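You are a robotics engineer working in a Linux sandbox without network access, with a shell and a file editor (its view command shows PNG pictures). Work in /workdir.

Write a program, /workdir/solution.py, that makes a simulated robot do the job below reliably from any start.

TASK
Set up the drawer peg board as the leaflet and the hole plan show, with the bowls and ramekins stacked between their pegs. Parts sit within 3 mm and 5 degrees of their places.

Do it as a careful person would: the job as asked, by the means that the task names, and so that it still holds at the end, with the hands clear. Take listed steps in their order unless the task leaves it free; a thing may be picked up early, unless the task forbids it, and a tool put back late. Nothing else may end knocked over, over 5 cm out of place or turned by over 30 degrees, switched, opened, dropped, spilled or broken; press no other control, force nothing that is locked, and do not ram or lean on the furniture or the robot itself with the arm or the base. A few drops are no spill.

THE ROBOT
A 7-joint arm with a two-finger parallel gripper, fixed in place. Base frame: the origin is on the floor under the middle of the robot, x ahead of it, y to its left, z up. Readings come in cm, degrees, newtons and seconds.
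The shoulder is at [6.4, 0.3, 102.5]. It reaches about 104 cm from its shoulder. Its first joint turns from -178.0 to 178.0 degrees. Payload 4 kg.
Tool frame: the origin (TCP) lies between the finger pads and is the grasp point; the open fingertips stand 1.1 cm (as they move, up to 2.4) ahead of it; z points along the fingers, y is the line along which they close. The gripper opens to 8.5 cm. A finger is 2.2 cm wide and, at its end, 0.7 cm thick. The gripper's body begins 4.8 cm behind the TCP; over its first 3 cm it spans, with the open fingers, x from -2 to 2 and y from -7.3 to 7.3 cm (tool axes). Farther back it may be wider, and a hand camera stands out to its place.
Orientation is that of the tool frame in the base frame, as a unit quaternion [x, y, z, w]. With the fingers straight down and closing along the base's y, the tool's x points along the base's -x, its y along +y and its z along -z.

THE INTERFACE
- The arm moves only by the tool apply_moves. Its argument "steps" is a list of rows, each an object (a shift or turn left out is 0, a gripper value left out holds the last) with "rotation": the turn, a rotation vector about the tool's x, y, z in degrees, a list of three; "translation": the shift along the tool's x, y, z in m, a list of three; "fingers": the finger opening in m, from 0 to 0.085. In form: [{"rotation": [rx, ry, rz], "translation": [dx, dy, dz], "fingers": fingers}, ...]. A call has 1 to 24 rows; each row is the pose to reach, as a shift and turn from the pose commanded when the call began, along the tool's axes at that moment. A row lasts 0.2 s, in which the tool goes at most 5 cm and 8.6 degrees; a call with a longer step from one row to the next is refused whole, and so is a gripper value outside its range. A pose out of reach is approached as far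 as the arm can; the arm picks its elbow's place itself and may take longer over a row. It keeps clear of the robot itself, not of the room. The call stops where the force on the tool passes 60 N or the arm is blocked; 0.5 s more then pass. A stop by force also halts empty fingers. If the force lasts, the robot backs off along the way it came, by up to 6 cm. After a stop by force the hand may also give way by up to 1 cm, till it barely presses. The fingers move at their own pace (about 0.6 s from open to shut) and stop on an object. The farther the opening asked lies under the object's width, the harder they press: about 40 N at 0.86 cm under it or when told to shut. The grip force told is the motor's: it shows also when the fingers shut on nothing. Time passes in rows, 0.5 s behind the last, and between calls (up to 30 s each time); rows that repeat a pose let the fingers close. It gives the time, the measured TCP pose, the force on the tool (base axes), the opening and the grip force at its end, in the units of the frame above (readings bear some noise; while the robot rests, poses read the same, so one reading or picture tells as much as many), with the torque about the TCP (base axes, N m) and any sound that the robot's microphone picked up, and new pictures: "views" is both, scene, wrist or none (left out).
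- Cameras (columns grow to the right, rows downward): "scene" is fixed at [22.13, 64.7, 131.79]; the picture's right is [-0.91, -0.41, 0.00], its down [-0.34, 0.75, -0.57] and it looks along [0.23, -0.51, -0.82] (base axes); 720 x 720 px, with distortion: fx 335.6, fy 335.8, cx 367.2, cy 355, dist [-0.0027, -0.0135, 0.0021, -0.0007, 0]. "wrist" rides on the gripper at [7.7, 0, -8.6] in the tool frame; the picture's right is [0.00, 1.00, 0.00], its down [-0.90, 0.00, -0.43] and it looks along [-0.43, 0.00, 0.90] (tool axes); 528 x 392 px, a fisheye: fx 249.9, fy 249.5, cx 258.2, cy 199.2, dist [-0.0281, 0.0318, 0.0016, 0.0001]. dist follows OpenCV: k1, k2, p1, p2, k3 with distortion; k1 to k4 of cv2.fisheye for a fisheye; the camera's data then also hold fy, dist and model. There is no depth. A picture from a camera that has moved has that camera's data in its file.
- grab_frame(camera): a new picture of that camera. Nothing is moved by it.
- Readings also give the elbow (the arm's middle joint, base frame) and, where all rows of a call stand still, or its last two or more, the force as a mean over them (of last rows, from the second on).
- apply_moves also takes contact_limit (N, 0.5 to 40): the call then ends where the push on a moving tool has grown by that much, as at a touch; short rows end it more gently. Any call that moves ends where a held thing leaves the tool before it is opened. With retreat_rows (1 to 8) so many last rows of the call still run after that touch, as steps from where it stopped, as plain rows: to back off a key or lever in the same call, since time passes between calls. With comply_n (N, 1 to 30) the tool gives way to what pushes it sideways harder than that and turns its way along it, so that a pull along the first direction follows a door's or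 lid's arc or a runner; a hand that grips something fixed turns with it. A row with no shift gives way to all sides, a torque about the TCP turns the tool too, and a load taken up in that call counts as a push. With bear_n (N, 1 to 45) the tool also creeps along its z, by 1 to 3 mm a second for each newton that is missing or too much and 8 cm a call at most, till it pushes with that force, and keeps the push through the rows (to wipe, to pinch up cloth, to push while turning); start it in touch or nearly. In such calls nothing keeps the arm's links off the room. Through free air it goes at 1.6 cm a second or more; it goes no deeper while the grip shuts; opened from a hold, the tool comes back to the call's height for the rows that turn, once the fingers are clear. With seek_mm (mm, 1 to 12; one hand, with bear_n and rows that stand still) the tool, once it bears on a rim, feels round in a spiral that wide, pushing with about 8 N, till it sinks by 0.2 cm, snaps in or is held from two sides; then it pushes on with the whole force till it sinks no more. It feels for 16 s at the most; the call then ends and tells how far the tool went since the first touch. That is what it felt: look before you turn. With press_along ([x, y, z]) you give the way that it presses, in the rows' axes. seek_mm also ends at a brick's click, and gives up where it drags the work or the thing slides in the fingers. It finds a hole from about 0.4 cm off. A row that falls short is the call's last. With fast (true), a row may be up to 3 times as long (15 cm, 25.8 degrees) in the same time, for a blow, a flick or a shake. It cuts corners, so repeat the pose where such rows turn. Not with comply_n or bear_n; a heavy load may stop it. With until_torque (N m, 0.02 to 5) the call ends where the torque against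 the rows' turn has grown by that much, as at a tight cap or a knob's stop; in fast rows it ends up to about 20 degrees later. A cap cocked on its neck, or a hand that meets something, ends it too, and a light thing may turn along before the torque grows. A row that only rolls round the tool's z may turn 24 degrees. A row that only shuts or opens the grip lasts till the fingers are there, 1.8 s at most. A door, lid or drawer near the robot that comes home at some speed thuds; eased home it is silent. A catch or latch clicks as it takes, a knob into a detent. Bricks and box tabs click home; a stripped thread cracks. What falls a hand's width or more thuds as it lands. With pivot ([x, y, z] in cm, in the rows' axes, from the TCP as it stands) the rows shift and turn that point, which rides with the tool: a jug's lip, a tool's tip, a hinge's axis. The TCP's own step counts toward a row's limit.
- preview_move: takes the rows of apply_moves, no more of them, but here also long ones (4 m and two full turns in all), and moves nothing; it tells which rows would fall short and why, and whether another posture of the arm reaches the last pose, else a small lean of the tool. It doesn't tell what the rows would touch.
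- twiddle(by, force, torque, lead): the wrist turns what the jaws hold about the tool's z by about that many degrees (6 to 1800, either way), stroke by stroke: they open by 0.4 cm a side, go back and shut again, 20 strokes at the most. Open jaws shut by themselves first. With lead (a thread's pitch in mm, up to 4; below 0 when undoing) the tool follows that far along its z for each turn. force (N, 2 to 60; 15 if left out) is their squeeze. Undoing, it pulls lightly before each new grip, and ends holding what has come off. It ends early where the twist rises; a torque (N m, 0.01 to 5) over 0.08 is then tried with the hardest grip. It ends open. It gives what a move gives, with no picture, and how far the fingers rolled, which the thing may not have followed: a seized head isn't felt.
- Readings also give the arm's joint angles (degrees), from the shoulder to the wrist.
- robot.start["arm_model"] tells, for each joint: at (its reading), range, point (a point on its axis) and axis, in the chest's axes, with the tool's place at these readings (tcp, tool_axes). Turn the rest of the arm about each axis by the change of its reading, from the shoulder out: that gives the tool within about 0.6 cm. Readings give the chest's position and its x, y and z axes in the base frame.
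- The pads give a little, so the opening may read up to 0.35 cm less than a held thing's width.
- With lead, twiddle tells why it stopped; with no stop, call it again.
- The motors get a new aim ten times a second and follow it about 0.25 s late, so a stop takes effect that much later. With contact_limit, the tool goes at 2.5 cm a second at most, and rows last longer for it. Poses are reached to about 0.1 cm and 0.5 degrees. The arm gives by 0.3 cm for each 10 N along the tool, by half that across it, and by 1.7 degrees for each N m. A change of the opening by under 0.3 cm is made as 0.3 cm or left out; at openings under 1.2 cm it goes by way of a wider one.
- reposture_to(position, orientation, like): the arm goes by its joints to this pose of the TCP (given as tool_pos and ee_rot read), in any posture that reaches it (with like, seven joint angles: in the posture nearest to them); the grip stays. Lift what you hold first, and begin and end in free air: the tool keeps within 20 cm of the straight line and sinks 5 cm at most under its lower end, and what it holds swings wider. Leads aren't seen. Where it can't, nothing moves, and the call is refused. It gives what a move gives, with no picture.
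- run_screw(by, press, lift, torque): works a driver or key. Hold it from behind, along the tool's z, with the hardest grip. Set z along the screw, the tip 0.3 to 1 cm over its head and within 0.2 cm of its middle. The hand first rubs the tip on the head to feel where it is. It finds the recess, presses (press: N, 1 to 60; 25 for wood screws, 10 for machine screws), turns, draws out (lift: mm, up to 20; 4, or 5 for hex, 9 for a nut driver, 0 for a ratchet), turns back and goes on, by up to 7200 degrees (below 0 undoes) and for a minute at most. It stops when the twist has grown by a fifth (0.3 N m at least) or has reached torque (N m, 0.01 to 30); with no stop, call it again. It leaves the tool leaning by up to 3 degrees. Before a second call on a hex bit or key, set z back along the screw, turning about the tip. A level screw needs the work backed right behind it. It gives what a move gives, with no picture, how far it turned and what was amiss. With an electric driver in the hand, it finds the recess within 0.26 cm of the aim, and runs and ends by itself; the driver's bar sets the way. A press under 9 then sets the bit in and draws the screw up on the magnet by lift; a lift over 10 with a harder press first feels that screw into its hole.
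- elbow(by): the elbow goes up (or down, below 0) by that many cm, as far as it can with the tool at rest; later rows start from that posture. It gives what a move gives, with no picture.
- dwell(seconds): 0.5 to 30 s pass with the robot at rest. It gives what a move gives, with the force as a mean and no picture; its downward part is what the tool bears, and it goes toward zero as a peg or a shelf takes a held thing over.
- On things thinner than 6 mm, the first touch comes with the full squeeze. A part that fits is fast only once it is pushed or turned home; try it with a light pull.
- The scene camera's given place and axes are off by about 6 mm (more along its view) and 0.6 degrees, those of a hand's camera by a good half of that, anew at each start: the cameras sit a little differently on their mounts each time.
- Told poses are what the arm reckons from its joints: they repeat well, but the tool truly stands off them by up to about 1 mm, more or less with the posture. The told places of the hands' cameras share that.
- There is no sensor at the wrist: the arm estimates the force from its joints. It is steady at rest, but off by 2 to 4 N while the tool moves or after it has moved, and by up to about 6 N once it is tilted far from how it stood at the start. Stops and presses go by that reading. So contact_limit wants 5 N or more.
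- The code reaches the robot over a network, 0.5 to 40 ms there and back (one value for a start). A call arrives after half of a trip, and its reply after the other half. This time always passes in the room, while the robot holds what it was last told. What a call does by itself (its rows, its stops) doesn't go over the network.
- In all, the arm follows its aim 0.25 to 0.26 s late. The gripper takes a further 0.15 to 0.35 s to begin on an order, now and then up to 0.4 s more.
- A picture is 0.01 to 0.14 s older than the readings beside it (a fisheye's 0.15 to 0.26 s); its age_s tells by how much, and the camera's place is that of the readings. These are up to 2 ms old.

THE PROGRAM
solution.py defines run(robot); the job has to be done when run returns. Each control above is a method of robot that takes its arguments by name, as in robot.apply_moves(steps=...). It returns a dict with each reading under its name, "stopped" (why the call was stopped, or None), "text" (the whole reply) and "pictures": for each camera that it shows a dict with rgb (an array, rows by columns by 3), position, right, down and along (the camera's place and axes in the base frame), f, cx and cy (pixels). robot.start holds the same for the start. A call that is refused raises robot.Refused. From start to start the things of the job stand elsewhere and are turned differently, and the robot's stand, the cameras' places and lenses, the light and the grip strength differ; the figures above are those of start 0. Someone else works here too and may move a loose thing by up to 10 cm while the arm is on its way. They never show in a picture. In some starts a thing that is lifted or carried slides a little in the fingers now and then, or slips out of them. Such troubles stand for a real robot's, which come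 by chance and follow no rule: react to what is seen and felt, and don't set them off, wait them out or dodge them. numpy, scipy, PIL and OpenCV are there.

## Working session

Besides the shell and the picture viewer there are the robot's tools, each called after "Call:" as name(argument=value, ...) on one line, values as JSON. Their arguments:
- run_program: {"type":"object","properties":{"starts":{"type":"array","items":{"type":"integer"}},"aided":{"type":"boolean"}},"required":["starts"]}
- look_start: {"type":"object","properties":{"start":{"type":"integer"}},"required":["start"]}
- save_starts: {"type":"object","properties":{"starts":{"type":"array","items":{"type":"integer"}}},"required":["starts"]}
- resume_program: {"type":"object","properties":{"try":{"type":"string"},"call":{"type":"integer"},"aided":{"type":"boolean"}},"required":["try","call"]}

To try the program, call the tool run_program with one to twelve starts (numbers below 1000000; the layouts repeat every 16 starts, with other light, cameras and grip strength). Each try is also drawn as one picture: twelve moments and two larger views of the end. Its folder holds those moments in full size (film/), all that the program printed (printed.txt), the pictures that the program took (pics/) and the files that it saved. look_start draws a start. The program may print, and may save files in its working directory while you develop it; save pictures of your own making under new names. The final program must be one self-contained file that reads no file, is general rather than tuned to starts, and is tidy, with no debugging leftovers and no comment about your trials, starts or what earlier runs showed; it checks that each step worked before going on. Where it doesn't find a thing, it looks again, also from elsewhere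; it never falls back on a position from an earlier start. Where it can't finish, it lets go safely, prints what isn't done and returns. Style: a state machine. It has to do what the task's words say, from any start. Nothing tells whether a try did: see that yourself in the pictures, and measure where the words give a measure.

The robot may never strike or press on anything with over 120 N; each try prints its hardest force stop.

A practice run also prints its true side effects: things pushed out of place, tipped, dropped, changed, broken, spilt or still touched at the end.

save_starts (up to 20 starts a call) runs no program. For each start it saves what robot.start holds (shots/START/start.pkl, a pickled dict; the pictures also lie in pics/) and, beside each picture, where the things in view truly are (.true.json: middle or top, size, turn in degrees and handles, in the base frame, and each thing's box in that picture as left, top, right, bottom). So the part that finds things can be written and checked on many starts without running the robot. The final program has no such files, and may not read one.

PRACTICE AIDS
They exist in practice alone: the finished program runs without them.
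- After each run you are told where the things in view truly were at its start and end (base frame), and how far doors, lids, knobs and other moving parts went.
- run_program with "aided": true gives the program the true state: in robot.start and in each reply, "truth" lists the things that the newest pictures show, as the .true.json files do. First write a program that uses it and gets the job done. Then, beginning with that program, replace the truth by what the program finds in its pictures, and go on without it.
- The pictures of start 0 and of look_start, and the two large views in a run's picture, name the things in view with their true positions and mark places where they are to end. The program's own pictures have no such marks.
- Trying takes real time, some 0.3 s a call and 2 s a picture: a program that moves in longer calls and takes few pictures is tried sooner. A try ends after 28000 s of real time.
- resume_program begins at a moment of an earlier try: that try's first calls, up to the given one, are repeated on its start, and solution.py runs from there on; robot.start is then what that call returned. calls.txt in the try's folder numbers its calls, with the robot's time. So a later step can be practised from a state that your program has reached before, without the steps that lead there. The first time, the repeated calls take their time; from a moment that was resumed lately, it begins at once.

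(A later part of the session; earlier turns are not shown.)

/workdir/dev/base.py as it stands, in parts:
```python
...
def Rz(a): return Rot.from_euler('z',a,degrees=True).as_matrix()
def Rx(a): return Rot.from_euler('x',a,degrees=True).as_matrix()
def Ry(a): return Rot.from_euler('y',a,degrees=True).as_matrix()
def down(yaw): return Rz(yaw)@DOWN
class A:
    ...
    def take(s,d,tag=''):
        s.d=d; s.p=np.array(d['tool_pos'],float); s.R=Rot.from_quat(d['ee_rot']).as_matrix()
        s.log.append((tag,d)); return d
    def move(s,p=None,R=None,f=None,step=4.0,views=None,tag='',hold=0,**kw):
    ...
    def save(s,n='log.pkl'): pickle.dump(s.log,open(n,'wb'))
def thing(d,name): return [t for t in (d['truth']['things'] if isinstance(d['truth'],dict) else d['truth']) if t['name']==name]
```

```bash
cd /workdir; ls runs/003_start0 runs/003_start0/*/; cut -c1-700 runs/003_start0/printed.txt | head -40; head -5 runs/003_start0/calls.txt | cut -c1-400
```

```text
runs/003_start0:
calls.txt
film
film.png
log.pkl
pics
printed.txt
solution.py

runs/003_start0/film/:
00_0s.png
01_0s.png
02_3s.png
03_3s.png
04_3s.png
05_8s.png
06_8s.png
07_14s.png
08_14s.png
09_14s.png
10_16s.png
11_16s.png

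runs/003_start0/pics/:
000_scene.json
000_scene.png
000_wrist.json
000_wrist.png
001_scene.json
001_scene.png
001_wrist.json
001_wrist.png
003_wrist.json
003_wrist.png
004_wrist.json
004_wrist.png
005_wrist.json
005_wrist.png
006_wrist.json
006_wrist.png
007_wrist.json
007_wrist.png
008_wrist.json
008_wrist.png
009_wrist.json
009_wrist.png
011_wrist.json
011_wrist.png
012_wrist.json
012_wrist.png
013_wrist.json
013_wrist.png
014_wrist.json
014_wrist.png
015_wrist.json
015_wrist.png
017_wrist.json
017_wrist.png
019_wrist.json
019_wrist.png
[{'name': 'drawer peg board', 'centre': [51.8, 38.1, 74.7], 'size': [37.0, 21.5, 1.5], 'yaw': -58.0, 'tilt': 0, 'foot_top_z': [74.0, 75.5]}, {'name': 'drawer peg', 'centre': [17.5, 41.8, 78.9], 'size': [2.0, 2.0, 9.0], 'yaw': -46.0, 'tilt': 0, 'foot_top_z': [74.4, 83.4]}, {'name': 'drawer peg', 'centre': [20.4, 38.8, 78.9], 'size': [2.0, 2.0, 9.0], 'yaw': -46.0, 'tilt': 0, 'foot_top_z': [74.4, 83.4]}, {'name': 'drawer peg', 'centre': [23.3, 35.8, 78.9], 'size': [2.0, 2.0, 9.0], 'yaw': -46.0, 'tilt': 0, 'foot_top_z': [74.4, 83.4]}, {'name': 'drawer peg', 'centre': [26.2, 32.8, 78.9], 'size': [2.0, 2.0, 9.0], 'yaw': -46.0, 'tilt': 0, 'foot_top_z': [74.4, 83.4]}, {'name': 'drawer peg', 'centre'
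v0 t 2.6 p [ 48.81  27.36 105.81] err [-0.446 -9.15   0.31 ] [ 0.413  0.034 13.078] F [-0.2, -0.7, -0.5] op 8.52 0.1 q [175.3, -47.8, 95.8, 69.9, 48.5, 98.9, 68.7] 
clock: 2.6
tool_pos: [48.81, 27.36, 105.81]
ee_rot: [0.382, 0.924, 0.003, 0.002]
wrist_force: [-0.2, -0.7, -0.5]
ft_torque: [0.07, 0.03, -0.01]
opening: 8.52
grasp_force: 0.1
joint angles: [175.3, -47.8, 95.8, 69.9, 48.5, 98.9, 68.7]
elbow: [36.71, -1.31, 131.18]
out of reach, approached as far as the arm can: row 8 (row 8: joint 1 at its end (1 is at the shoulder); short by 1.3 cm and 2.0 degrees)
joints allow a turn about the tool's z of: [240.0, -110.0]
chest position: [-0.0, -0.0, 102.48]
chest axes: [[1.0, 0.0, 0.0], [0.0, 1.0, 0.0], [0.0, 0.0, 1.0]]
again t 3.4 p [ 48.76  27.46 105.81] err [-0.496 -9.05   0.31 ] [ 0.413  0.034 13.227] F [-0.4, -0.6, -0.3] op 8.52 0.1 q [175.3, -48.6, 94.3, 70.0, 49.7, 99.7, 67.8] 
dict_keys(['stopped', 'text', 'taken', 'truth', 'pictures']) taken
v1 t 4.2 p [ 48.91  27.58 105.55] err [-0.346 -8.93  12.05 ] [ 0.502 -0.278 12.46 ] F [-0.9, 0.1, 0.6] op 8.52 0.0 q [175.3, -48.8, 94.4, 70.0, 49.6, 99.3, 67.3] 
v2 t 4.9 p [ 49.86  27.87 103.82] err [-6.179 -3.446 16.32 ] [ 0.558 -0.178 10.82 ] F [-1.5, 0.4, -0.2] op 8.52 0.1 q [175.5, -51.8, 93.0, 70.6, 52.8, 98.9, 64.5] 
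v3 t 5.7 p [ 49.88  27.97 103.66] err [  2.319 -16.914  16.16 ] [ 1.07  -0.2   10.354] F [-0.8, 0.3, -0.4] op 8.52 0.0 q [175.4, -50.0, 96.0, 71.3, 50.6, 96.5, 65.1] 
v4 t 6.4 p [ 49.86  28.19 103.33] err [ 3.148 -6.73   9.83 ] [ 0.516 -1.33  96.044] F [-0.7, 0.2, 0.1] op 8.52 0.1 q [175.3, -51.2, 94.3, 71.6, 52.0, 96.8, 59.7] 
v5 t 7.3 p [ 49.77  28.56 102.58] err [ 0.514 -7.95   9.08 ] [   0.892    1.949 -162.375] F [-0.5, 0.3, -0.8] op 8.52 0.0 q [175.5, -52.7, 92.9, 72.5, 53.5, 96.8, 69.9] 
v6 t 8.1 p [ 49.9   28.69 102.7 ] err [ 0.644 -7.82  -2.8  ] [   1.27     2.625 -158.955] F [-0.9, -0.5, -1.2] op 8.52 0.1 q [175.2, -52.2, 93.6, 72.4, 52.7, 95.8, 74.0] 
v7 t 8.8 p [ 50.    28.73 102.81] err [ 0.744 -7.78  -2.69 ] [  0.794  -2.284 109.558] F [-1.0, -0.7, -1.1] op 8.52 0.1 q [175.4, -51.4, 95.0, 72.1, 51.7, 95.2, 73.3] 
v8 t 9.6 p [ 50.    28.72 102.9 ] err [ 0.744 -7.79  -2.6  ] [  2.08   -0.121 -25.426] F [-1.0, -0.7, -1.4] op 8.52 0.1 q [175.4, -51.3, 94.9, 72.0, 51.7, 95.3, 73.4] 
leaflet t 10.3 p [ 50.01  28.95 102.8 ] err [  3.084 -32.046   2.3  ] [ -4.427 -18.666 -39.938] F [-0.9, -1.3, -0.3] op 8.52 0.0 q [175.3, -53.1, 91.8, 72.5, 54.4, 96.6, 72.0] 
blue t 11.1 p [ 49.97  29.04 102.8 ] err [ 13.008 -32.805  15.3  ] [ 2.439 -0.825 20.076] F [-0.5, -0.9, -0.3] op 8.52 0.1 q [175.5, -51.9, 93.8, 72.5, 52.8, 95.3, 72.8] 
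ram t 11.8 p [ 49.97  29.04 102.8 ] err [ 19.367 -42.982  15.3  ] [ 2.439 -0.825 19.568] F [-0.5, -0.9, -0.2] op 8.52 0.0 q [175.5, -51.8, 93.9, 72.5, 52.7, 95.3, 72.4] 
up t 12.6 p [ 49.92  29.14 102.81] err [ 19.317 -42.882   2.31 ] [ 2.439 -0.825 19.568] F [0.2, -0.8, -0.1] op 8.52 0.1 q [175.6, -51.8, 93.9, 72.4, 52.7, 95.3, 72.3] 
teal t 14.3 p [ 66.58  14.37 100.35] err [-0.058  0.015 -0.15 ] [ 0.245 -0.267  0.102] F [-0.6, 1.1, -0.6] op 8.52 0.1 q [171.5, -60.6, 102.0, 44.4, 60.7, 102.8, 85.9] 
teal t 15.8 p [63.25 12.19 87.52] err [ 0.004 -0.045  0.02 ] [ 0.045 -0.156  0.102] F [-0.1, 0.5, 0.0] op 8.52 0.1 q [160.8, -65.9, 103.8, 71.1, 62.6, 85.7, 74.3] 
1 2.6 s apply_moves
2 3.4 s apply_moves
3 3.4 s grab_frame
4 4.2 s apply_moves
5 4.9 s apply_moves
```

View /workdir/runs/003_start0/film.png

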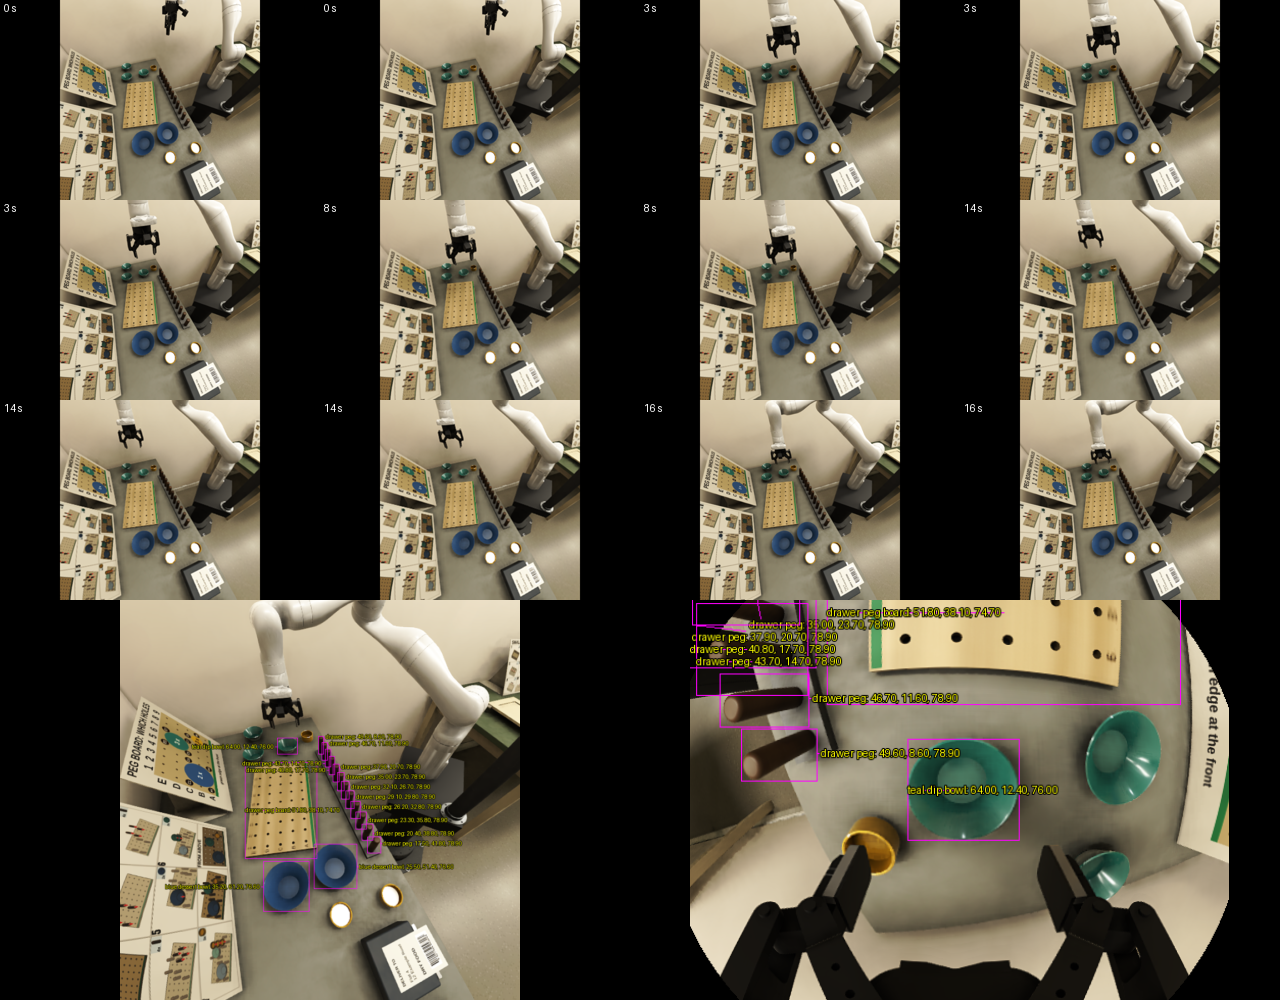

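```bash
cd /workdir; cat >> dev/base.py <<'E'
def repost(a,p,yaw):
    az=np.degrees(np.arctan2(p[1],p[0]-6))
    q7=(180-(az-yaw)+180)%360-180
    d=a.take(a.r.reposture_to(position=[float(x) for x in p],orientation=[float(x) for x in Rot.from_matrix(down(yaw)).as_quat()],like=[float(az),20,0,80,0,80,float(q7)]),'repost')
    print(d['text'])
E
cat > dev/e1.py <<'E'
def run(robot):
    a=A(robot)
    b=thing(robot.start,'drawer peg board')[0]
    c=np.array(b['centre']); c[2]=75.5; yaw=b['yaw']
    B=Rz(yaw)
    def W(u,v,z): return c+B@np.array([u,v,z])
    az=yaw+90
    try:
        a.move(a.p+[0,0,6])
        repost(a,W(0,-12,36),az-90)
        a.move(W(0,-3,30),down(az-90),views='both',tag='v0')
        a.move(W(0,-3,30),down(az-90),tag='again')
        a.move(W(0,-3,18),down(az-90),views='wrist',tag='v1')
        a.move(W(8,0,12),down(az-90),views='wrist',tag='v2')
        a.move(W(-8,0,12),down(az-90),views='wrist',tag='v3')
        a.move(W(0,-6,18),down(az-180),views='wrist',tag='v4')
        a.move(W(0,-3,18),down(az-270),views='wrist',tag='v5')
        a.move(W(0,-3,30),down(az-270),views='wrist',tag='v6')
        a.move(W(0,-3,30),down(az-180),views='wrist',tag='v7')
        a.move(W(0,-3,30),down(az-45),views='wrist',tag='v8')
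        a.move(W(-24,6,25),down(az-25)@Ry(-20),views='wrist',tag='leaflet')
        a.move(W(-28,0,12),down(az-90),views='wrist',tag='blue')
        a.move(W(-40,0,12),down(az-90),views='wrist',tag='ram')
        a.move(W(-40,-10,12),down(az-90),views='wrist',tag='ram')
        a.move(W(-40,0,25),down(az-90),tag='up')
        a.move(W(28,0,25),down(az-90),views='wrist',tag='teal')
        a.move(W(28,-4,12),down(az-90),views='wrist',tag='teal')
    finally:
        a.save()
E
cat dev/base.py dev/e1.py > solution.py
```

```text
(no output)
```

Call:
run_program(starts=[0], aided=true)

```text
start 0: the program ran to its end; ended at 42 s after 19 calls; force stops 0; side effects: none; picture: runs/004_start0/film.png
truly, at the start (base frame, cm): drawer peg board middle [51.8, 38.1, 74.7], turned -58.0 degrees; drawer peg middle [17.5, 41.8, 78.9], turned -46.0 degrees; drawer peg middle [20.4, 38.8, 78.9], turned -46.0 degrees; drawer peg middle [23.3, 35.8, 78.9], turned -46.0 degrees; drawer peg middle [26.2, 32.8, 78.9], turned -46.0 degrees; drawer peg middle [29.1, 29.8, 78.9], turned -46.0 degrees; drawer peg middle [32.1, 26.7, 78.9], turned -46.0 degrees; drawer peg middle [35.0, 23.7, 78.9], turned -46.0 degrees; drawer peg middle [37.9, 20.7, 78.9], turned -46.0 degrees; drawer peg middle [40.8, 17.7, 78.9], turned -46.0 degrees; drawer peg middle [43.7, 14.7, 78.9], turned -46.0 degrees; drawer peg middle [46.7, 11.6, 78.9], turned -46.0 degrees; drawer peg middle [49.6, 8.6, 78.9], turned -46.0 degrees; blue dessert bowl middle [25.5, 51.4, 76.6], turned -45.0 degrees; blue dessert bowl middle [35.2, 61.2, 76.6], turned -46.0 degrees; teal dip bowl middle [64.0, 12.4, 76.0], turned -45.0 degrees
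truly, at the end (base frame, cm): drawer peg board middle [51.8, 38.1, 74.7], turned -58.0 degrees; drawer peg middle [17.5, 41.8, 78.9], turned -46.0 degrees; drawer peg middle [20.4, 38.8, 78.9], turned -46.0 degrees; drawer peg middle [23.3, 35.8, 78.9], turned -46.0 degrees; drawer peg middle [26.2, 32.8, 78.9], turned -46.0 degrees; drawer peg middle [29.1, 29.8, 78.9], turned -46.0 degrees; drawer peg middle [32.1, 26.7, 78.9], turned -46.0 degrees; drawer peg middle [35.0, 23.7, 78.9], turned -46.0 degrees; drawer peg middle [37.9, 20.7, 78.9], turned -46.0 degrees; drawer peg middle [40.8, 17.7, 78.9], turned -46.0 degrees; drawer peg middle [43.7, 14.7, 78.9], turned -46.0 degrees; drawer peg middle [46.7, 11.6, 78.9], turned -46.0 degrees; drawer peg middle [49.6, 8.6, 78.9], turned -46.0 degrees; blue dessert bowl middle [25.5, 51.4, 76.6], turned -45.0 degrees; blue dessert bowl middle [35.2, 61.2, 76.6], turned -46.0 degrees; teal dip bowl middle [64.0, 12.4, 76.0], turned -45.0 degrees
.002] F [-0.8, 0.2, 0.2] op 8.52 0.0 q [44.8, 36.8, 10.7, 53.1, -6.3, 90.8, 85.7] 
v1 t 8.2 p [49.29 36.55 93.55] err [0.034 0.04  0.05 ] [0.211 0.145 0.002] F [-0.5, 0.6, 0.1] op 8.52 0.0 q [45.5, 39.7, 10.4, 69.8, -6.9, 70.9, 86.7] 
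v2 t 9.4 p [56.03 31.29 87.49] err [-0.009 -0.026 -0.01 ] [-0.056 -0.1    0.002] F [-1.1, 0.3, -0.9] op 8.52 0.1 q [36.4, 46.3, 9.1, 68.6, -7.3, 65.6, 95.0] 
v3 t 11.0 p [47.56 44.87 87.4 ] err [-0.001 -0.014 -0.1  ] [-0.1    0.056  0.002] F [-0.1, 0.4, -0.6] op 8.52 0.1 q [51.6, 49.4, 9.8, 62.3, -7.9, 68.9, 79.7] 
v4 t 14.1 p [46.64 35.   93.55] err [-0.072  0.08   0.05 ] [ 0.142 -0.079  0.048] F [-0.3, 0.4, -0.8] op 8.52 0.0 q [59.4, 38.1, 33.6, 77.9, -21.2, 70.1, 7.6] 
v5 t 17.0 p [49.27 36.48 93.51] err [ 0.014 -0.03   0.01 ] [-0.211 -0.145  0.002] F [-1.7, -0.9, -1.1] op 8.52 0.1 q [65.5, 46.9, 53.1, 71.0, -36.4, 78.8, -73.1] 
v6 t 18.1 p [ 49.38  36.43 105.46] err [ 0.124 -0.08  -0.04 ] [ 0.011  0.256 -0.154] F [-0.3, 1.7, -1.2] op 8.52 0.0 q [62.1, 42.7, 55.3, 54.2, -34.4, 96.8, -78.1] 
v7 t 21.2 p [ 49.23  36.53 105.51] err [-0.026  0.02   0.01 ] [0.079 0.142 0.41 ] F [-0.9, 0.4, 0.2] op 8.52 0.1 q [55.3, 38.8, 35.4, 53.5, -21.2, 93.1, 4.9] 
v8 t 25.3 p [ 49.25  36.5  105.54] err [-0.006 -0.01   0.04 ] [ 0.14   0.215 -0.44 ] F [-0.1, 1.3, -0.7] op 8.52 0.0 q [43.2, 36.4, 6.9, 53.3, -4.0, 90.3, 128.9] 
leaflet t 28.0 p [ 44.16  61.54 100.53] err [-0.01  -0.093  0.03 ] [-0.074 -0.265 -0.117] F [-1.8, 0.6, -0.7] op 8.52 0.1 q [67.0, 56.7, 9.0, 25.8, 8.7, 86.6, 124.5] 
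blue t 31.1 p [36.93 61.91 87.43] err [-0.032  0.065 -0.07 ] [ 0.256 -0.011  0.102] F [0.1, 0.1, -0.1] op 8.52 0.0 q [65.8, 63.8, 10.2, 31.2, -9.1, 85.3, 61.6] 
ram t 33.1 p [34.04 66.23 87.41] err [ 3.437 -5.792 -0.09 ] [ 0.301 -0.167  0.102] F [0.0, -0.6, -0.5] op 8.52 0.1 q [67.2, 76.5, 11.9, 1.9, -11.8, 101.3, 55.4] 
ram t 34.6 p [22.13 66.63 87.52] err [ 0.007 -0.093  0.02 ] [ 0.256 -0.011  0.203] F [1.0, 0.1, -1.3] op 8.52 0.1 q [79.2, 62.2, 11.1, 34.7, -9.8, 83.6, 49.3] 
up t 36.3 p [24.81 68.28 91.54] err [-5.793 -3.742 -8.96 ] [ 0.1   -0.056  0.102] F [0.5, -0.1, 0.3] op 8.52 0.1 q [74.7, 73.0, 12.3, 2.4, -12.2, 104.5, 47.9] 
teal t 41.0 p [ 66.66  14.27 100.27] err [ 0.022 -0.085 -0.23 ] [ 0.19  -0.367  0.203] F [-0.7, 1.2, 0.1] op 8.52 0.1 q [17.4, 47.2, 13.2, 42.9, -10.1, 90.7, 113.8] 
teal t 42.4 p [63.18 12.17 87.58] err [-0.066 -0.065  0.08 ] [-0.256  0.011 -0.31 ] F [0.9, 1.2, 0.4] op 8.52 0.2 q [18.5, 45.8, 13.1, 69.8, -10.2, 65.6, 116.6]
```

```bash
cd /workdir; head -20 runs/004_start0/printed.txt | cut -c1-200; cat > tmp/sheet.py <<'E'
import sys,pickle,numpy as np,cv2
log=pickle.load(open(sys.argv[1]+'/log.pkl','rb'))
cam=sys.argv[2]; cols=int(sys.argv[3]); sc=float(sys.argv[4]); sel=sys.argv[5:] 
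ims=[]
for i,(t,d) in enumerate(log):
    if cam in d.get('pictures',{}) and (not sel or str(i) in sel or any(t.startswith(x) for x in sel)):
        im=cv2.resize(d['pictures'][cam]['rgb'][:,:,::-1],None,fx=sc,fy=sc,interpolation=cv2.INTER_CUBIC if sc>1 else cv2.INTER_AREA)
        cv2.putText(im,f'{i} {t}',(5,18),0,0.6,(0,0,255),2); ims.append(im)
while len(ims)%cols: ims.append(ims[0]*0)
cv2.imwrite('tmp/s.png',np.vstack([np.hstack(ims[i:i+cols]) for i in range(0,len(ims),cols)]))
E
python3 tmp/sheet.py runs/004_start0 wrist 4 1
```

```text
 t 0.9 p [ 46.94  -2.76 112.69] err [-0.04 -0.04  0.  ] [-0.     0.115  0.   ] F [-1.4, 0.3, -1.9] op 8.52 0.1 q [126.1, -40.0, 80.7, 78.2, 41.0, 104.8, 144.5] 
clock: 5.1
tool_pos: [41.67, 31.7, 111.42]
ee_rot: [0.485, 0.875, 0.001, 0.0]
wrist_force: [-1.3, 0.2, 0.1]
ft_torque: [-0.17, -0.16, -0.01]
opening: 8.52
grasp_force: 0.1
joint angles: [48.4, 22.6, 11.6, 65.7, -4.5, 92.0, 84.1]
elbow: [17.2, 11.8, 141.3]
chest position: [-0.0, -0.0, 102.48]
chest axes: [[1.0, 0.0, 0.0], [0.0, 1.0, 0.0], [0.0, 0.0, 1.0]]
v0 t 6.2 p [ 49.27  36.55 105.63] err [0.014 0.04  0.13 ] [-0.156 -0.045  0.002] F [-1.2, 0.1, 0.1] op 8.52 0.1 q [44.7, 37.0, 10.7, 52.4, -6.4, 91.3, 85.7] 
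again t 7.0 p [ 49.24  36.49 105.45] err [-0.016 -0.02  -0.05 ] [-0.156 -0.045  0.002] F [-0.8, 0.2, 0.2] op 8.52 0.0 q [44.8, 36.8, 10.7, 53.1, -6.3, 90.8, 85.7] 
v1 t 8.2 p [49.29 36.55 93.55] err [0.034 0.04  0.05 ] [0.211 0.145 0.002] F [-0.5, 0.6, 0.1] op 8.52 0.0 q [45.5, 39.7, 10.4, 69.8, -6.9, 70.9, 86.7] 
v2 t 9.4 p [56.03 31.29 87.49] err [-0.009 -0.026 -0.01 ] [-0.056 -0.1    0.002] F [-1.1, 0.3, -0.9] op 8.52 0.1 q [36.4, 46.3, 9.1, 68.6, -7.3, 65.6, 95.0] 
v3 t 11.0 p [47.56 44.87 87.4 ] err [-0.001 -0.014 -0.1  ] [-0.1    0.056  0.002] F [-0.1, 0.4, -0.6] op 8.52 0.1 q [51.6, 49.4, 9.8, 62.3, -7.9, 68.9, 79.7] 
v4 t 14.1 p [46.64 35.   93.55] err [-0.072  0.08   0.05 ] [ 0.142 -0.079  0.048] F [-0.3, 0.4, -0.8] op 8.52 0.0 q [59.4, 38.1, 33.6, 77.9, -21.2, 70.1, 7.6] 
v5 t 17.0 p [49.27 36.48 93.51] err [ 0.014 -0.03   0.01 ] [-0.211 -0.145  0.002] F [-1.7, -0.9, -1.1] op 8.52 0.1 q [65.5, 46.9, 53.1, 71.0, -36.4, 78.8, -73.1] 
v6 t 18.1 p [ 49.38  36.43 105.46] err [ 0.124 -0.08  -0.04 ] [ 0.011  0.256 -0.154] F [-0.3, 1.7, -1.2] op 8.52 0.0 q [62.1, 42.7, 55.3, 54.2, -34.4, 96.8, -78.1] 
```

View /workdir/tmp/s.png

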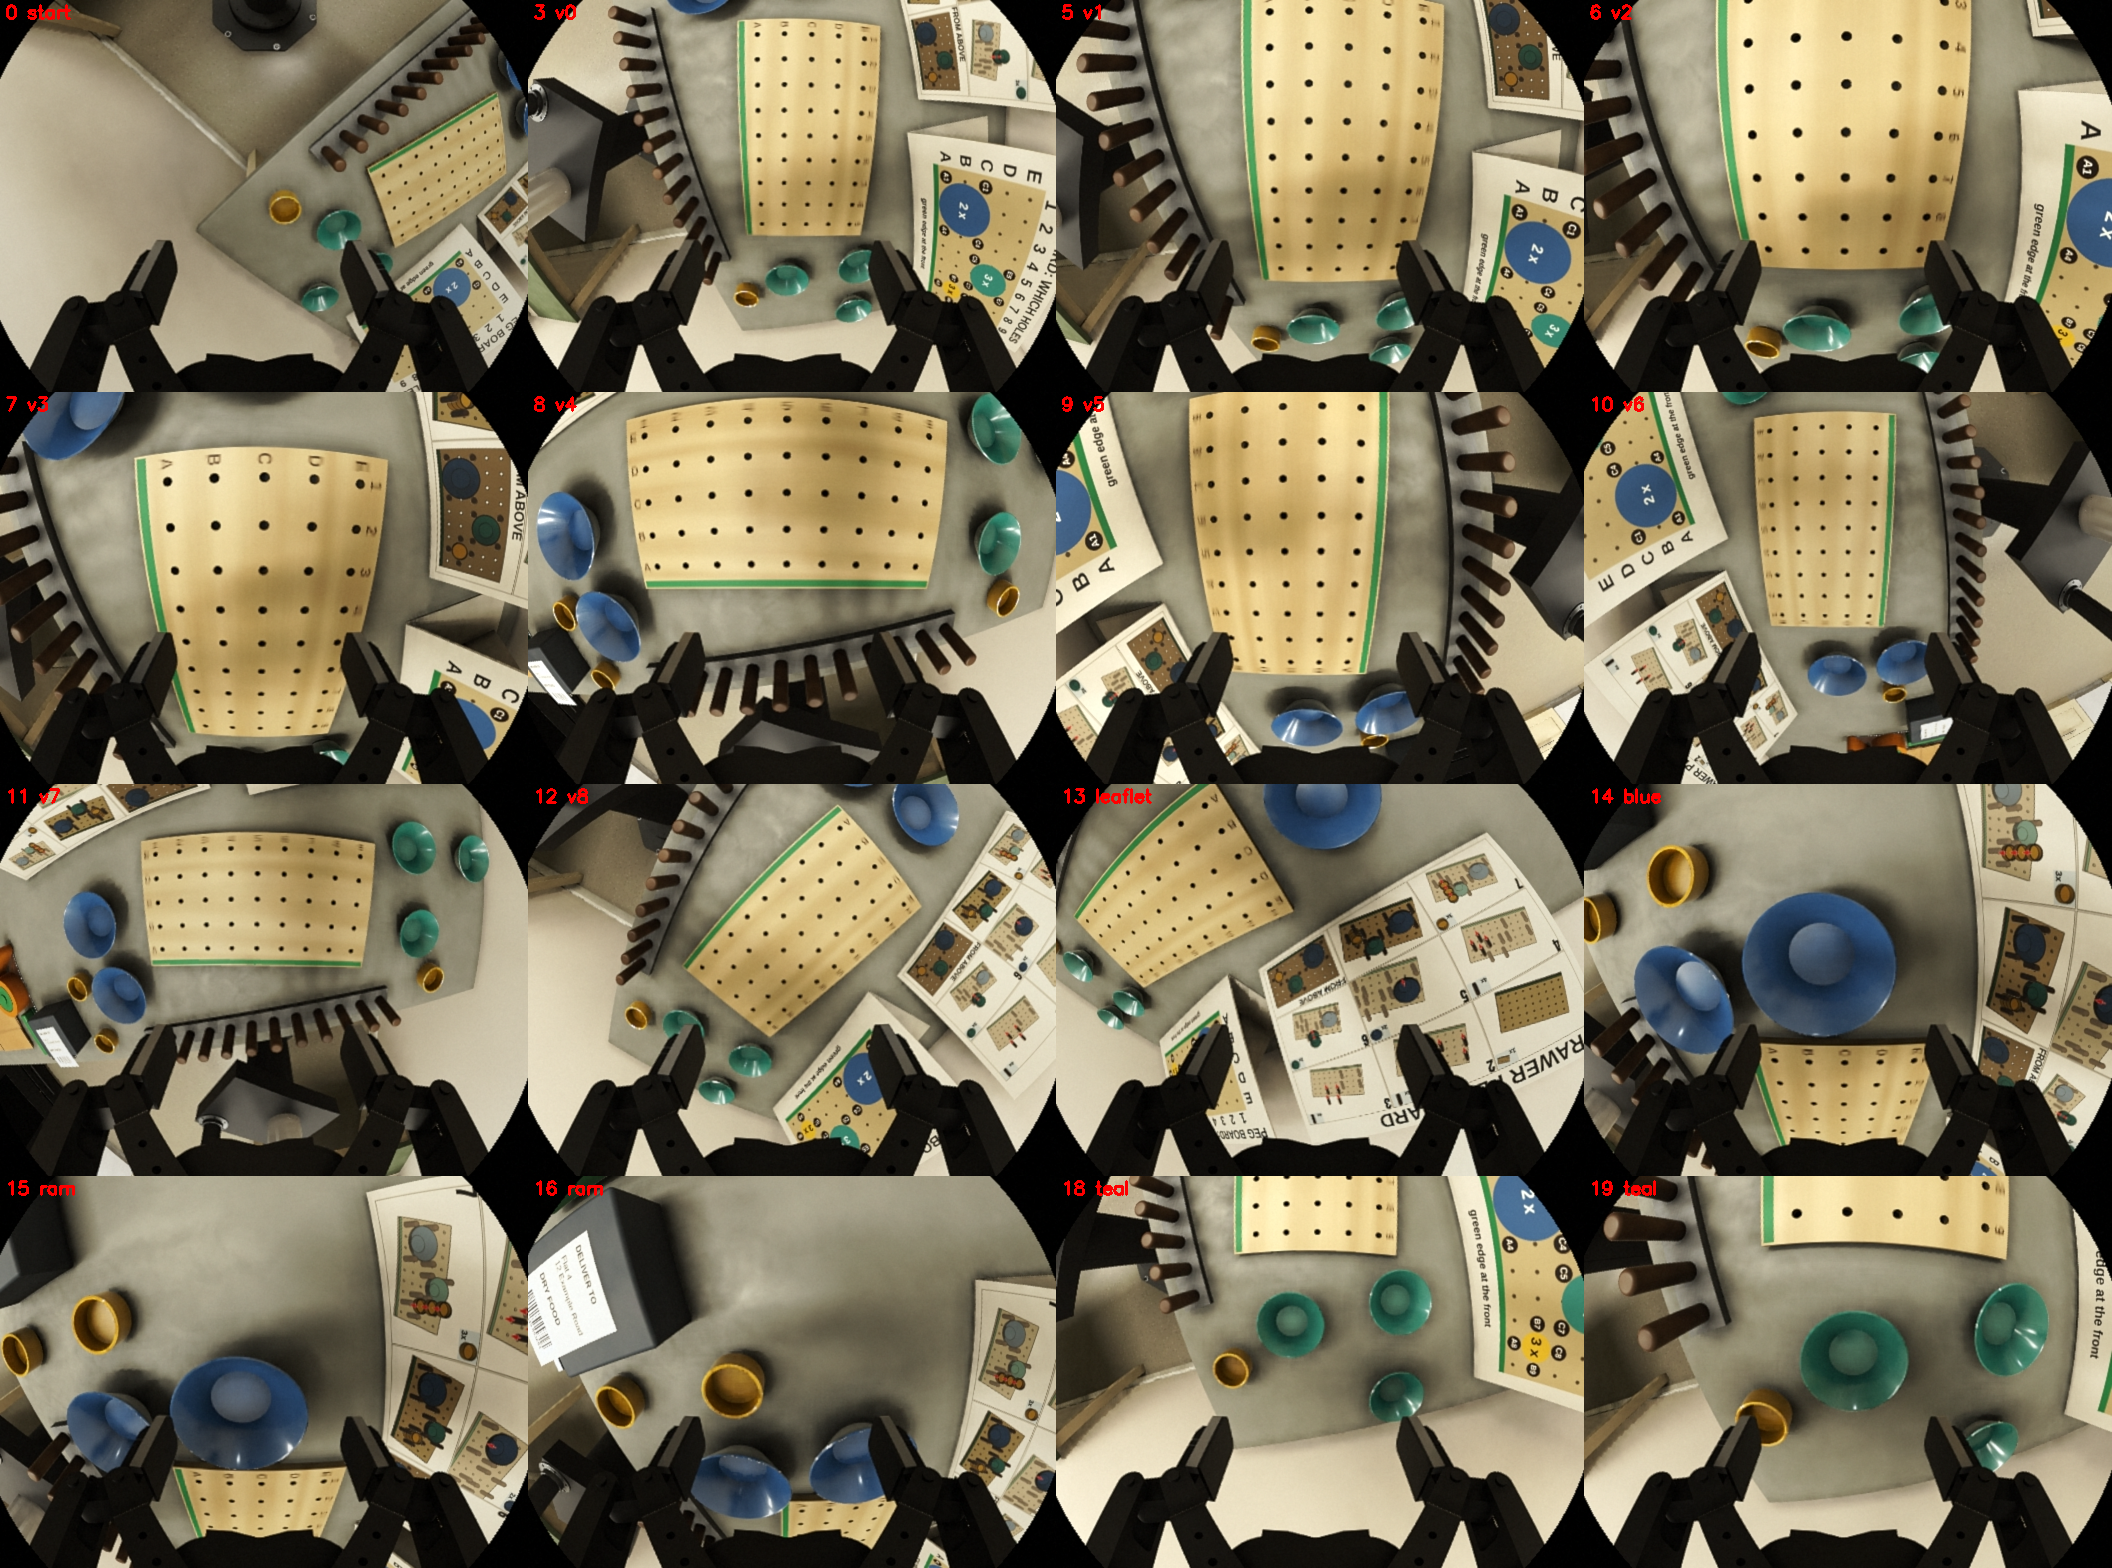

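```bash
cd /workdir; cat > tmp/z2.py <<'E'
import pickle,numpy as np,cv2
log=pickle.load(open('runs/004_start0/log.pkl','rb'))
def crop(i,x,y,w,h,s):
    im=log[i][1]['pictures']['wrist']['rgb'][:,:,::-1]
    return cv2.resize(im[y:y+h,x:x+w],None,fx=s,fy=s,interpolation=cv2.INTER_CUBIC)
a=crop(7,120,40,280,140,5); b=crop(19,20,10,140,175,4); c=crop(16,150,150,140,175,4)[:, :420]; d=crop(15,40,70,105,175,4)
cv2.imwrite('tmp/z.png',np.vstack([a,np.hstack([b,c,d])]))
E
python3 tmp/z2.py
```

```text
(no output)
```

View /workdir/tmp/z.png

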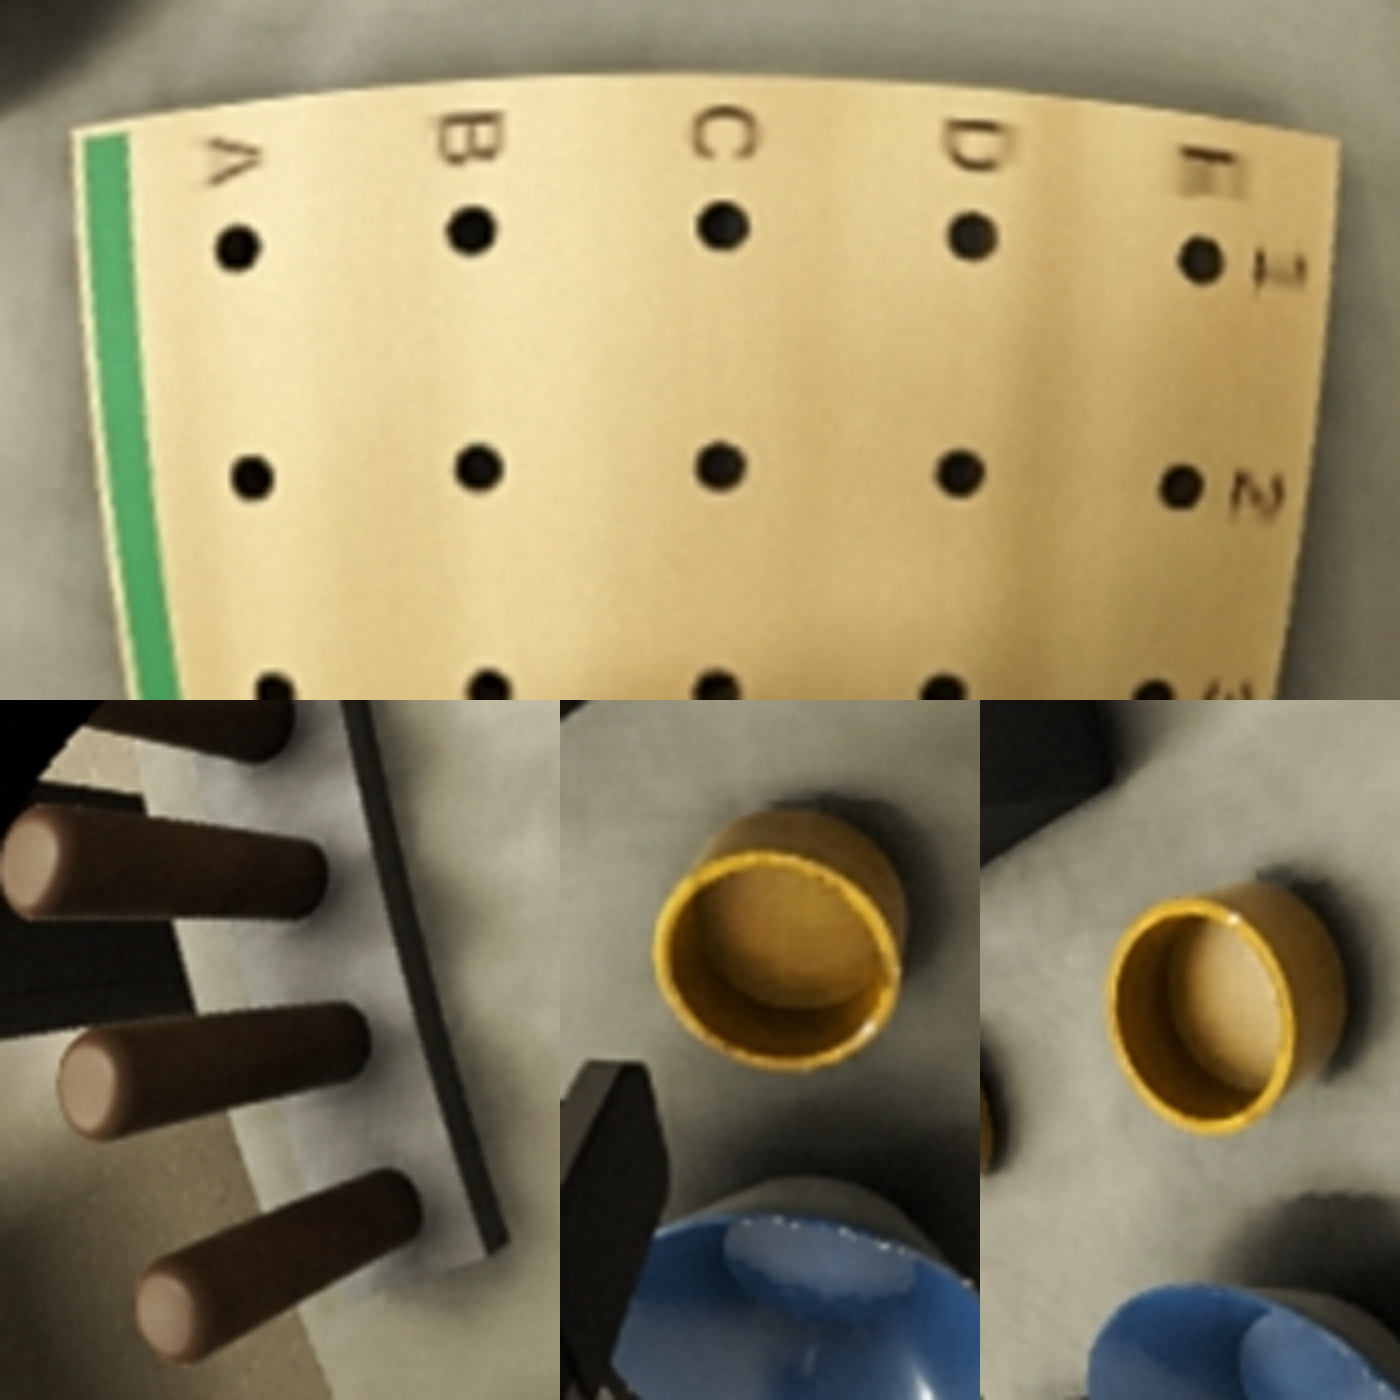

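```bash
cd /workdir; cat > tmp/cal.py <<'E'
import pickle,numpy as np,cv2,sys
from scipy.spatial.transform import Rotation as Rot
from scipy.optimize import least_squares
np.set_printoptions(precision=3, suppress=True, linewidth=160)
log=pickle.load(open('runs/004_start0/log.pkl','rb'))
def Rz(a): return Rot.from_euler('z',a,degrees=True).as_matrix()
def pose(p):
    R=np.array([p['right'],p['down'],p['along']]).T; u,_,v=np.linalg.svd(R); return u@v,np.array(p['position'])
def proj(p,R,t,X,intr=(0,0,0,0)):
    c=(X-t)@R; r=np.hypot(c[...,0],c[...,1]); th=np.arctan2(r,c[...,2]); k=p['dist']
    td=th*(1+k[0]*th**2+k[1]*th**4+k[2]*th**6+k[3]*th**8); s=td/np.maximum(r,1e-9)
    return np.stack([(p['f']+intr[0])*s*c[...,0]+p['cx']+intr[2],(p['fy']+intr[1])*s*c[...,1]+p['cy']+intr[3]],-1)
G=np.array([[4*(i-4),4*(j-2),0] for j in range(5) for i in range(9)],float)
c0=np.array([51.8,38.1,75.5]); y0=-58
views=[]
for i,(t,d) in enumerate(log):
    if 'wrist' not in d.get('pictures',{}) or not t.startswith('v'): continue
    p=d['pictures']['wrist']; R,tt=pose(p); g=p['rgb'][...,0].astype(np.float32)
    idx=[];uv=[]
    for k,X in enumerate(G):
        Xw=c0+Rz(y0)@(X+[0,0.25,0]); ok=True
        s=np.linspace(-1,1,41); a,b=np.meshgrid(s,s)
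        for it in range(4):
            P=Xw+np.stack([a,b,0*a],-1); m=proj(p,R,tt,P).astype(np.float32)
            if m.min()<2 or m[...,0].max()>525 or m[...,1].max()>389: ok=False;break
            pa=cv2.remap(g,m[...,0],m[...,1],cv2.INTER_LINEAR)
            rr=np.hypot(a,b); bg=np.median(pa[(rr>0.65)&(rr<0.85)])
            w=np.clip((0.85*bg-pa)/(0.6*bg),0,1)*(rr<(1 if it==0 else 0.65))
            if bg<80 or w.sum()<50: ok=False;break
            Xw=Xw+[(w*a).sum()/w.sum(),(w*b).sum()/w.sum(),0]
        if ok and abs(np.sqrt(w.sum()*0.0025/np.pi)-0.43)<0.07 and (pa[(rr>0.7)&(rr<0.8)]<0.6*bg).mean()<0.02: idx.append(k); uv.append(proj(p,R,tt,Xw))
    idx=np.array(idx); uv=np.array(uv)
    f=lambda x:(proj(p,R@Rot.from_rotvec(x[:3]).as_matrix(),tt+x[3:],c0+(G[idx]+[0,0.25,0])@Rz(y0).T)-uv).ravel()
    r=least_squares(f,np.zeros(6),loss='soft_l1',f_scale=0.3)
    Rt=Rot.from_quat(d['ee_rot']).as_matrix()
    print(i,t,len(idx),'rms',np.sqrt((r.fun**2).mean()).round(3),np.degrees(r.x[:3]),r.x[3:]@R,'cam in tool',Rt.T@(tt-d['tool_pos']),Rt.T@R[:,2],p['age_s'])
    views.append((p,R,tt,idx,uv))
def f(x,full=False):
    out=[]
    for p,R,tt,idx,uv in views:
        X=c0+[x[6],x[7],x[8]]+(G[idx]*(1+x[14])+[0,0.25,0])@Rz(y0+x[9]).T
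        out.append((proj(p,R@Rot.from_rotvec(x[:3]).as_matrix(),tt+R@x[3:6],X,x[10:14])-uv))
    if full: return out
    return np.concatenate([o.ravel() for o in out]+[x[10:]*W,[x[8]*WZ]])
for W,WZ in((1e4,1e4),(1e4,0),(np.array([.01,.01,.01,.01,1e4]),1e4),(1e-2,1e4)):
    r=least_squares(f,np.zeros(15),loss='soft_l1',f_scale=0.5)
    print(np.degrees(r.x[:3]),r.x[3:],[ (o.mean(0).round(2),o.std().round(2)) for o in f(r.x,True)], np.sqrt((r.fun**2).mean()))
E
python3 tmp/cal.py
```

```text
3 v0 28 rms 0.058 [-0.646 -0.45  -0.447] [ 0.148 -0.265  0.417] cam in tool [ 7.66  -0.005 -8.674] [-0.432 -0.002  0.902] 0.162
5 v1 40 rms 0.059 [-0.554 -0.269 -0.487] [ 0.008 -0.226  0.468] cam in tool [ 7.638 -0.016 -8.659] [-0.43  -0.002  0.903] 0.174
6 v2 30 rms 0.058 [-0.395  0.214 -0.24 ] [ 0.016 -0.217  0.281] cam in tool [ 7.645 -0.028 -8.667] [-0.431 -0.001  0.902] 0.175
7 v3 35 rms 0.066 [-0.398  0.224 -0.349] [-0.172 -0.304  0.134] cam in tool [ 7.628 -0.007 -8.667] [-0.431 -0.001  0.902] 0.152
8 v4 45 rms 0.072 [-0.332  0.024 -0.085] [-0.008 -0.102  0.234] cam in tool [ 7.638  0.053 -8.689] [-0.431 -0.     0.903] 0.163
9 v5 42 rms 0.06 [-0.325  0.146 -0.162] [ 0.022 -0.157  0.206] cam in tool [ 7.708 -0.028 -8.69 ] [-0.43   0.003  0.903] 0.157
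10 v6 26 rms 0.065 [-0.488 -0.102 -0.451] [-0.007 -0.     0.005] cam in tool [ 7.712  0.013 -8.695] [-0.43   0.002  0.903] 0.169
11 v7 39 rms 0.059 [-0.334  0.247 -0.184] [ 0.039 -0.134  0.219] cam in tool [ 7.667  0.048 -8.699] [-0.432  0.001  0.902] 0.179
12 v8 19 rms 0.06 [-0.455  0.146 -0.21 ] [-0.043 -0.124  0.252] cam in tool [ 7.647 -0.025 -8.679] [-0.43  -0.002  0.903] 0.179
[-0.707 -0.484  0.238] [ 0.205 -0.351  0.27   0.036  0.018  0.    -0.67  -0.     0.     0.    -0.    -0.   ] [(array([-0.78,  0.34]), np.float64(0.58)), (array([-1.11,  0.32]), np.float64(0.83)), (array([0.15, 0.13]), np.float64(0.18)), (array([ 0.24, -0.84]), np.float64(0.65)), (array([-0.25,  0.  ]), np.float64(0.43)), (array([ 0.37, -0.  ]), np.float64(0.28)), (array([-1.04,  0.64]), np.float64(0.91)), (array([ 1.44, -0.64]), np.float64(1.06)), (array([1.02, 0.26]), np.float64(0.41))] 0.7248810506523176
[-0.856 -0.41   0.336] [  0.149   5.54  -12.285   0.03    0.039  13.887  -0.737  -0.      0.      0.     -0.     -0.   ] [(array([-1.25,  0.15]), np.float64(0.72)), (array([-0.78,  0.41]), np.float64(0.75)), (array([0.07, 0.03]), np.float64(0.2)), (array([ 0.21, -0.64]), np.float64(0.52)), (array([-0.1 , -0.04]), np.float64(0.44)), (array([ 0.28, -0.04]), np.float64(0.29)), (array([-0.94,  1.05]), np.float64(1.06)), (array([ 1.38, -0.42]), np.float64(0.92)), (array([1.09, 0.32]), np.float64(0.41))] 0.7144419526328266
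[-0.624 -0.405  0.219] [ 0.208 -0.356  0.228  0.035  0.022  0.    -0.647 -0.182  0.649  0.328 -0.311 -0.   ] [(array([-0.8 ,  0.25]), np.float64(0.55)), (array([-1.16,  0.34]), np.float64(0.86)), (array([0.17, 0.15]), np.float64(0.19)), (array([ 0.21, -0.75]), np.float64(0.6)), (array([-0.26, -0.06]), np.float64(0.38)), (array([0.41, 0.04]), np.float64(0.3)), (array([-1.  ,  0.55]), np.float64(0.86)), (array([ 1.42, -0.72]), np.float64(1.09)), (array([1.  , 0.22]), np.float64(0.41))] 0.7196686511116638
[-0.752 -0.443  0.235] [ 0.157 -0.365  0.208  0.018  0.008  0.    -0.647  1.569  1.998 -0.2    0.386 -0.007] [(array([-0.86,  0.23]), np.float64(0.58)), (array([-1.09,  0.43]), np.float64(0.9)), (array([ 0.13, -0.19]), np.float64(0.23)), (array([ 0.16, -0.05]), np.float64(0.23)), (array([-0.2 , -0.13]), np.float64(0.34)), (array([0.44, 0.09]), np.float64(0.26)), (array([-1.08,  0.52]), np.float64(0.86)), (array([ 1.36, -0.8 ]), np.float64(1.09)), (array([0.92, 0.15]), np.float64(0.4))] 0.6853955485968415
```

```bash
cd /workdir; cat > dev/e1.py <<'E'
def run(robot):
    a=A(robot)
    b=thing(robot.start,'drawer peg board')[0]
    c=np.array(b['centre']); c[2]=75.5; yaw=b['yaw']
    B=Rz(yaw)
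    def W(u,v,z): return c+B@np.array([u,v,z])
    az=yaw+90
    try:
        a.move(a.p+[0,0,6])
        repost(a,W(0,-12,36),az-180)
        def look(p,R,tag):
            a.move(p,R,views='wrist',tag='v'+tag+'_0')
            a.move(views='wrist',tag='v'+tag+'_1')
            a.take(robot.dwell(seconds=1.0),'dwell')
            a.move(views='wrist',tag='v'+tag+'_2')
        look(W(0,-3,25),down(az-180)@Ry(20),'a')
        look(W(0,-3,12),down(az-180)@Ry(20),'b')
        look(W(4,-3,12),down(az-90),'c')
        look(W(0,-3,25),down(az-90),'d')
        look(W(0,-3,12),down(az-180),'e')
        look(W(-4,-3,12),down(az-270),'f')
        look(W(0,-3,25),down(az-270),'g')
        look(W(0,-3,12),down(az-180)@Rx(25),'h')
        # gripper side views
        sc=robot.start['pictures']['scene']
        p=np.array([32,42,103.])
        for i,y in enumerate((az-180,az-150,az-120,az-210)):
            a.move(p,down(y),f=(8.5,2,8.5,0.3)[i],hold=5,views='scene',tag='side')
    finally:
        a.save()
E
cat dev/base.py dev/e1.py > solution.py
```

```text
(no output)
```

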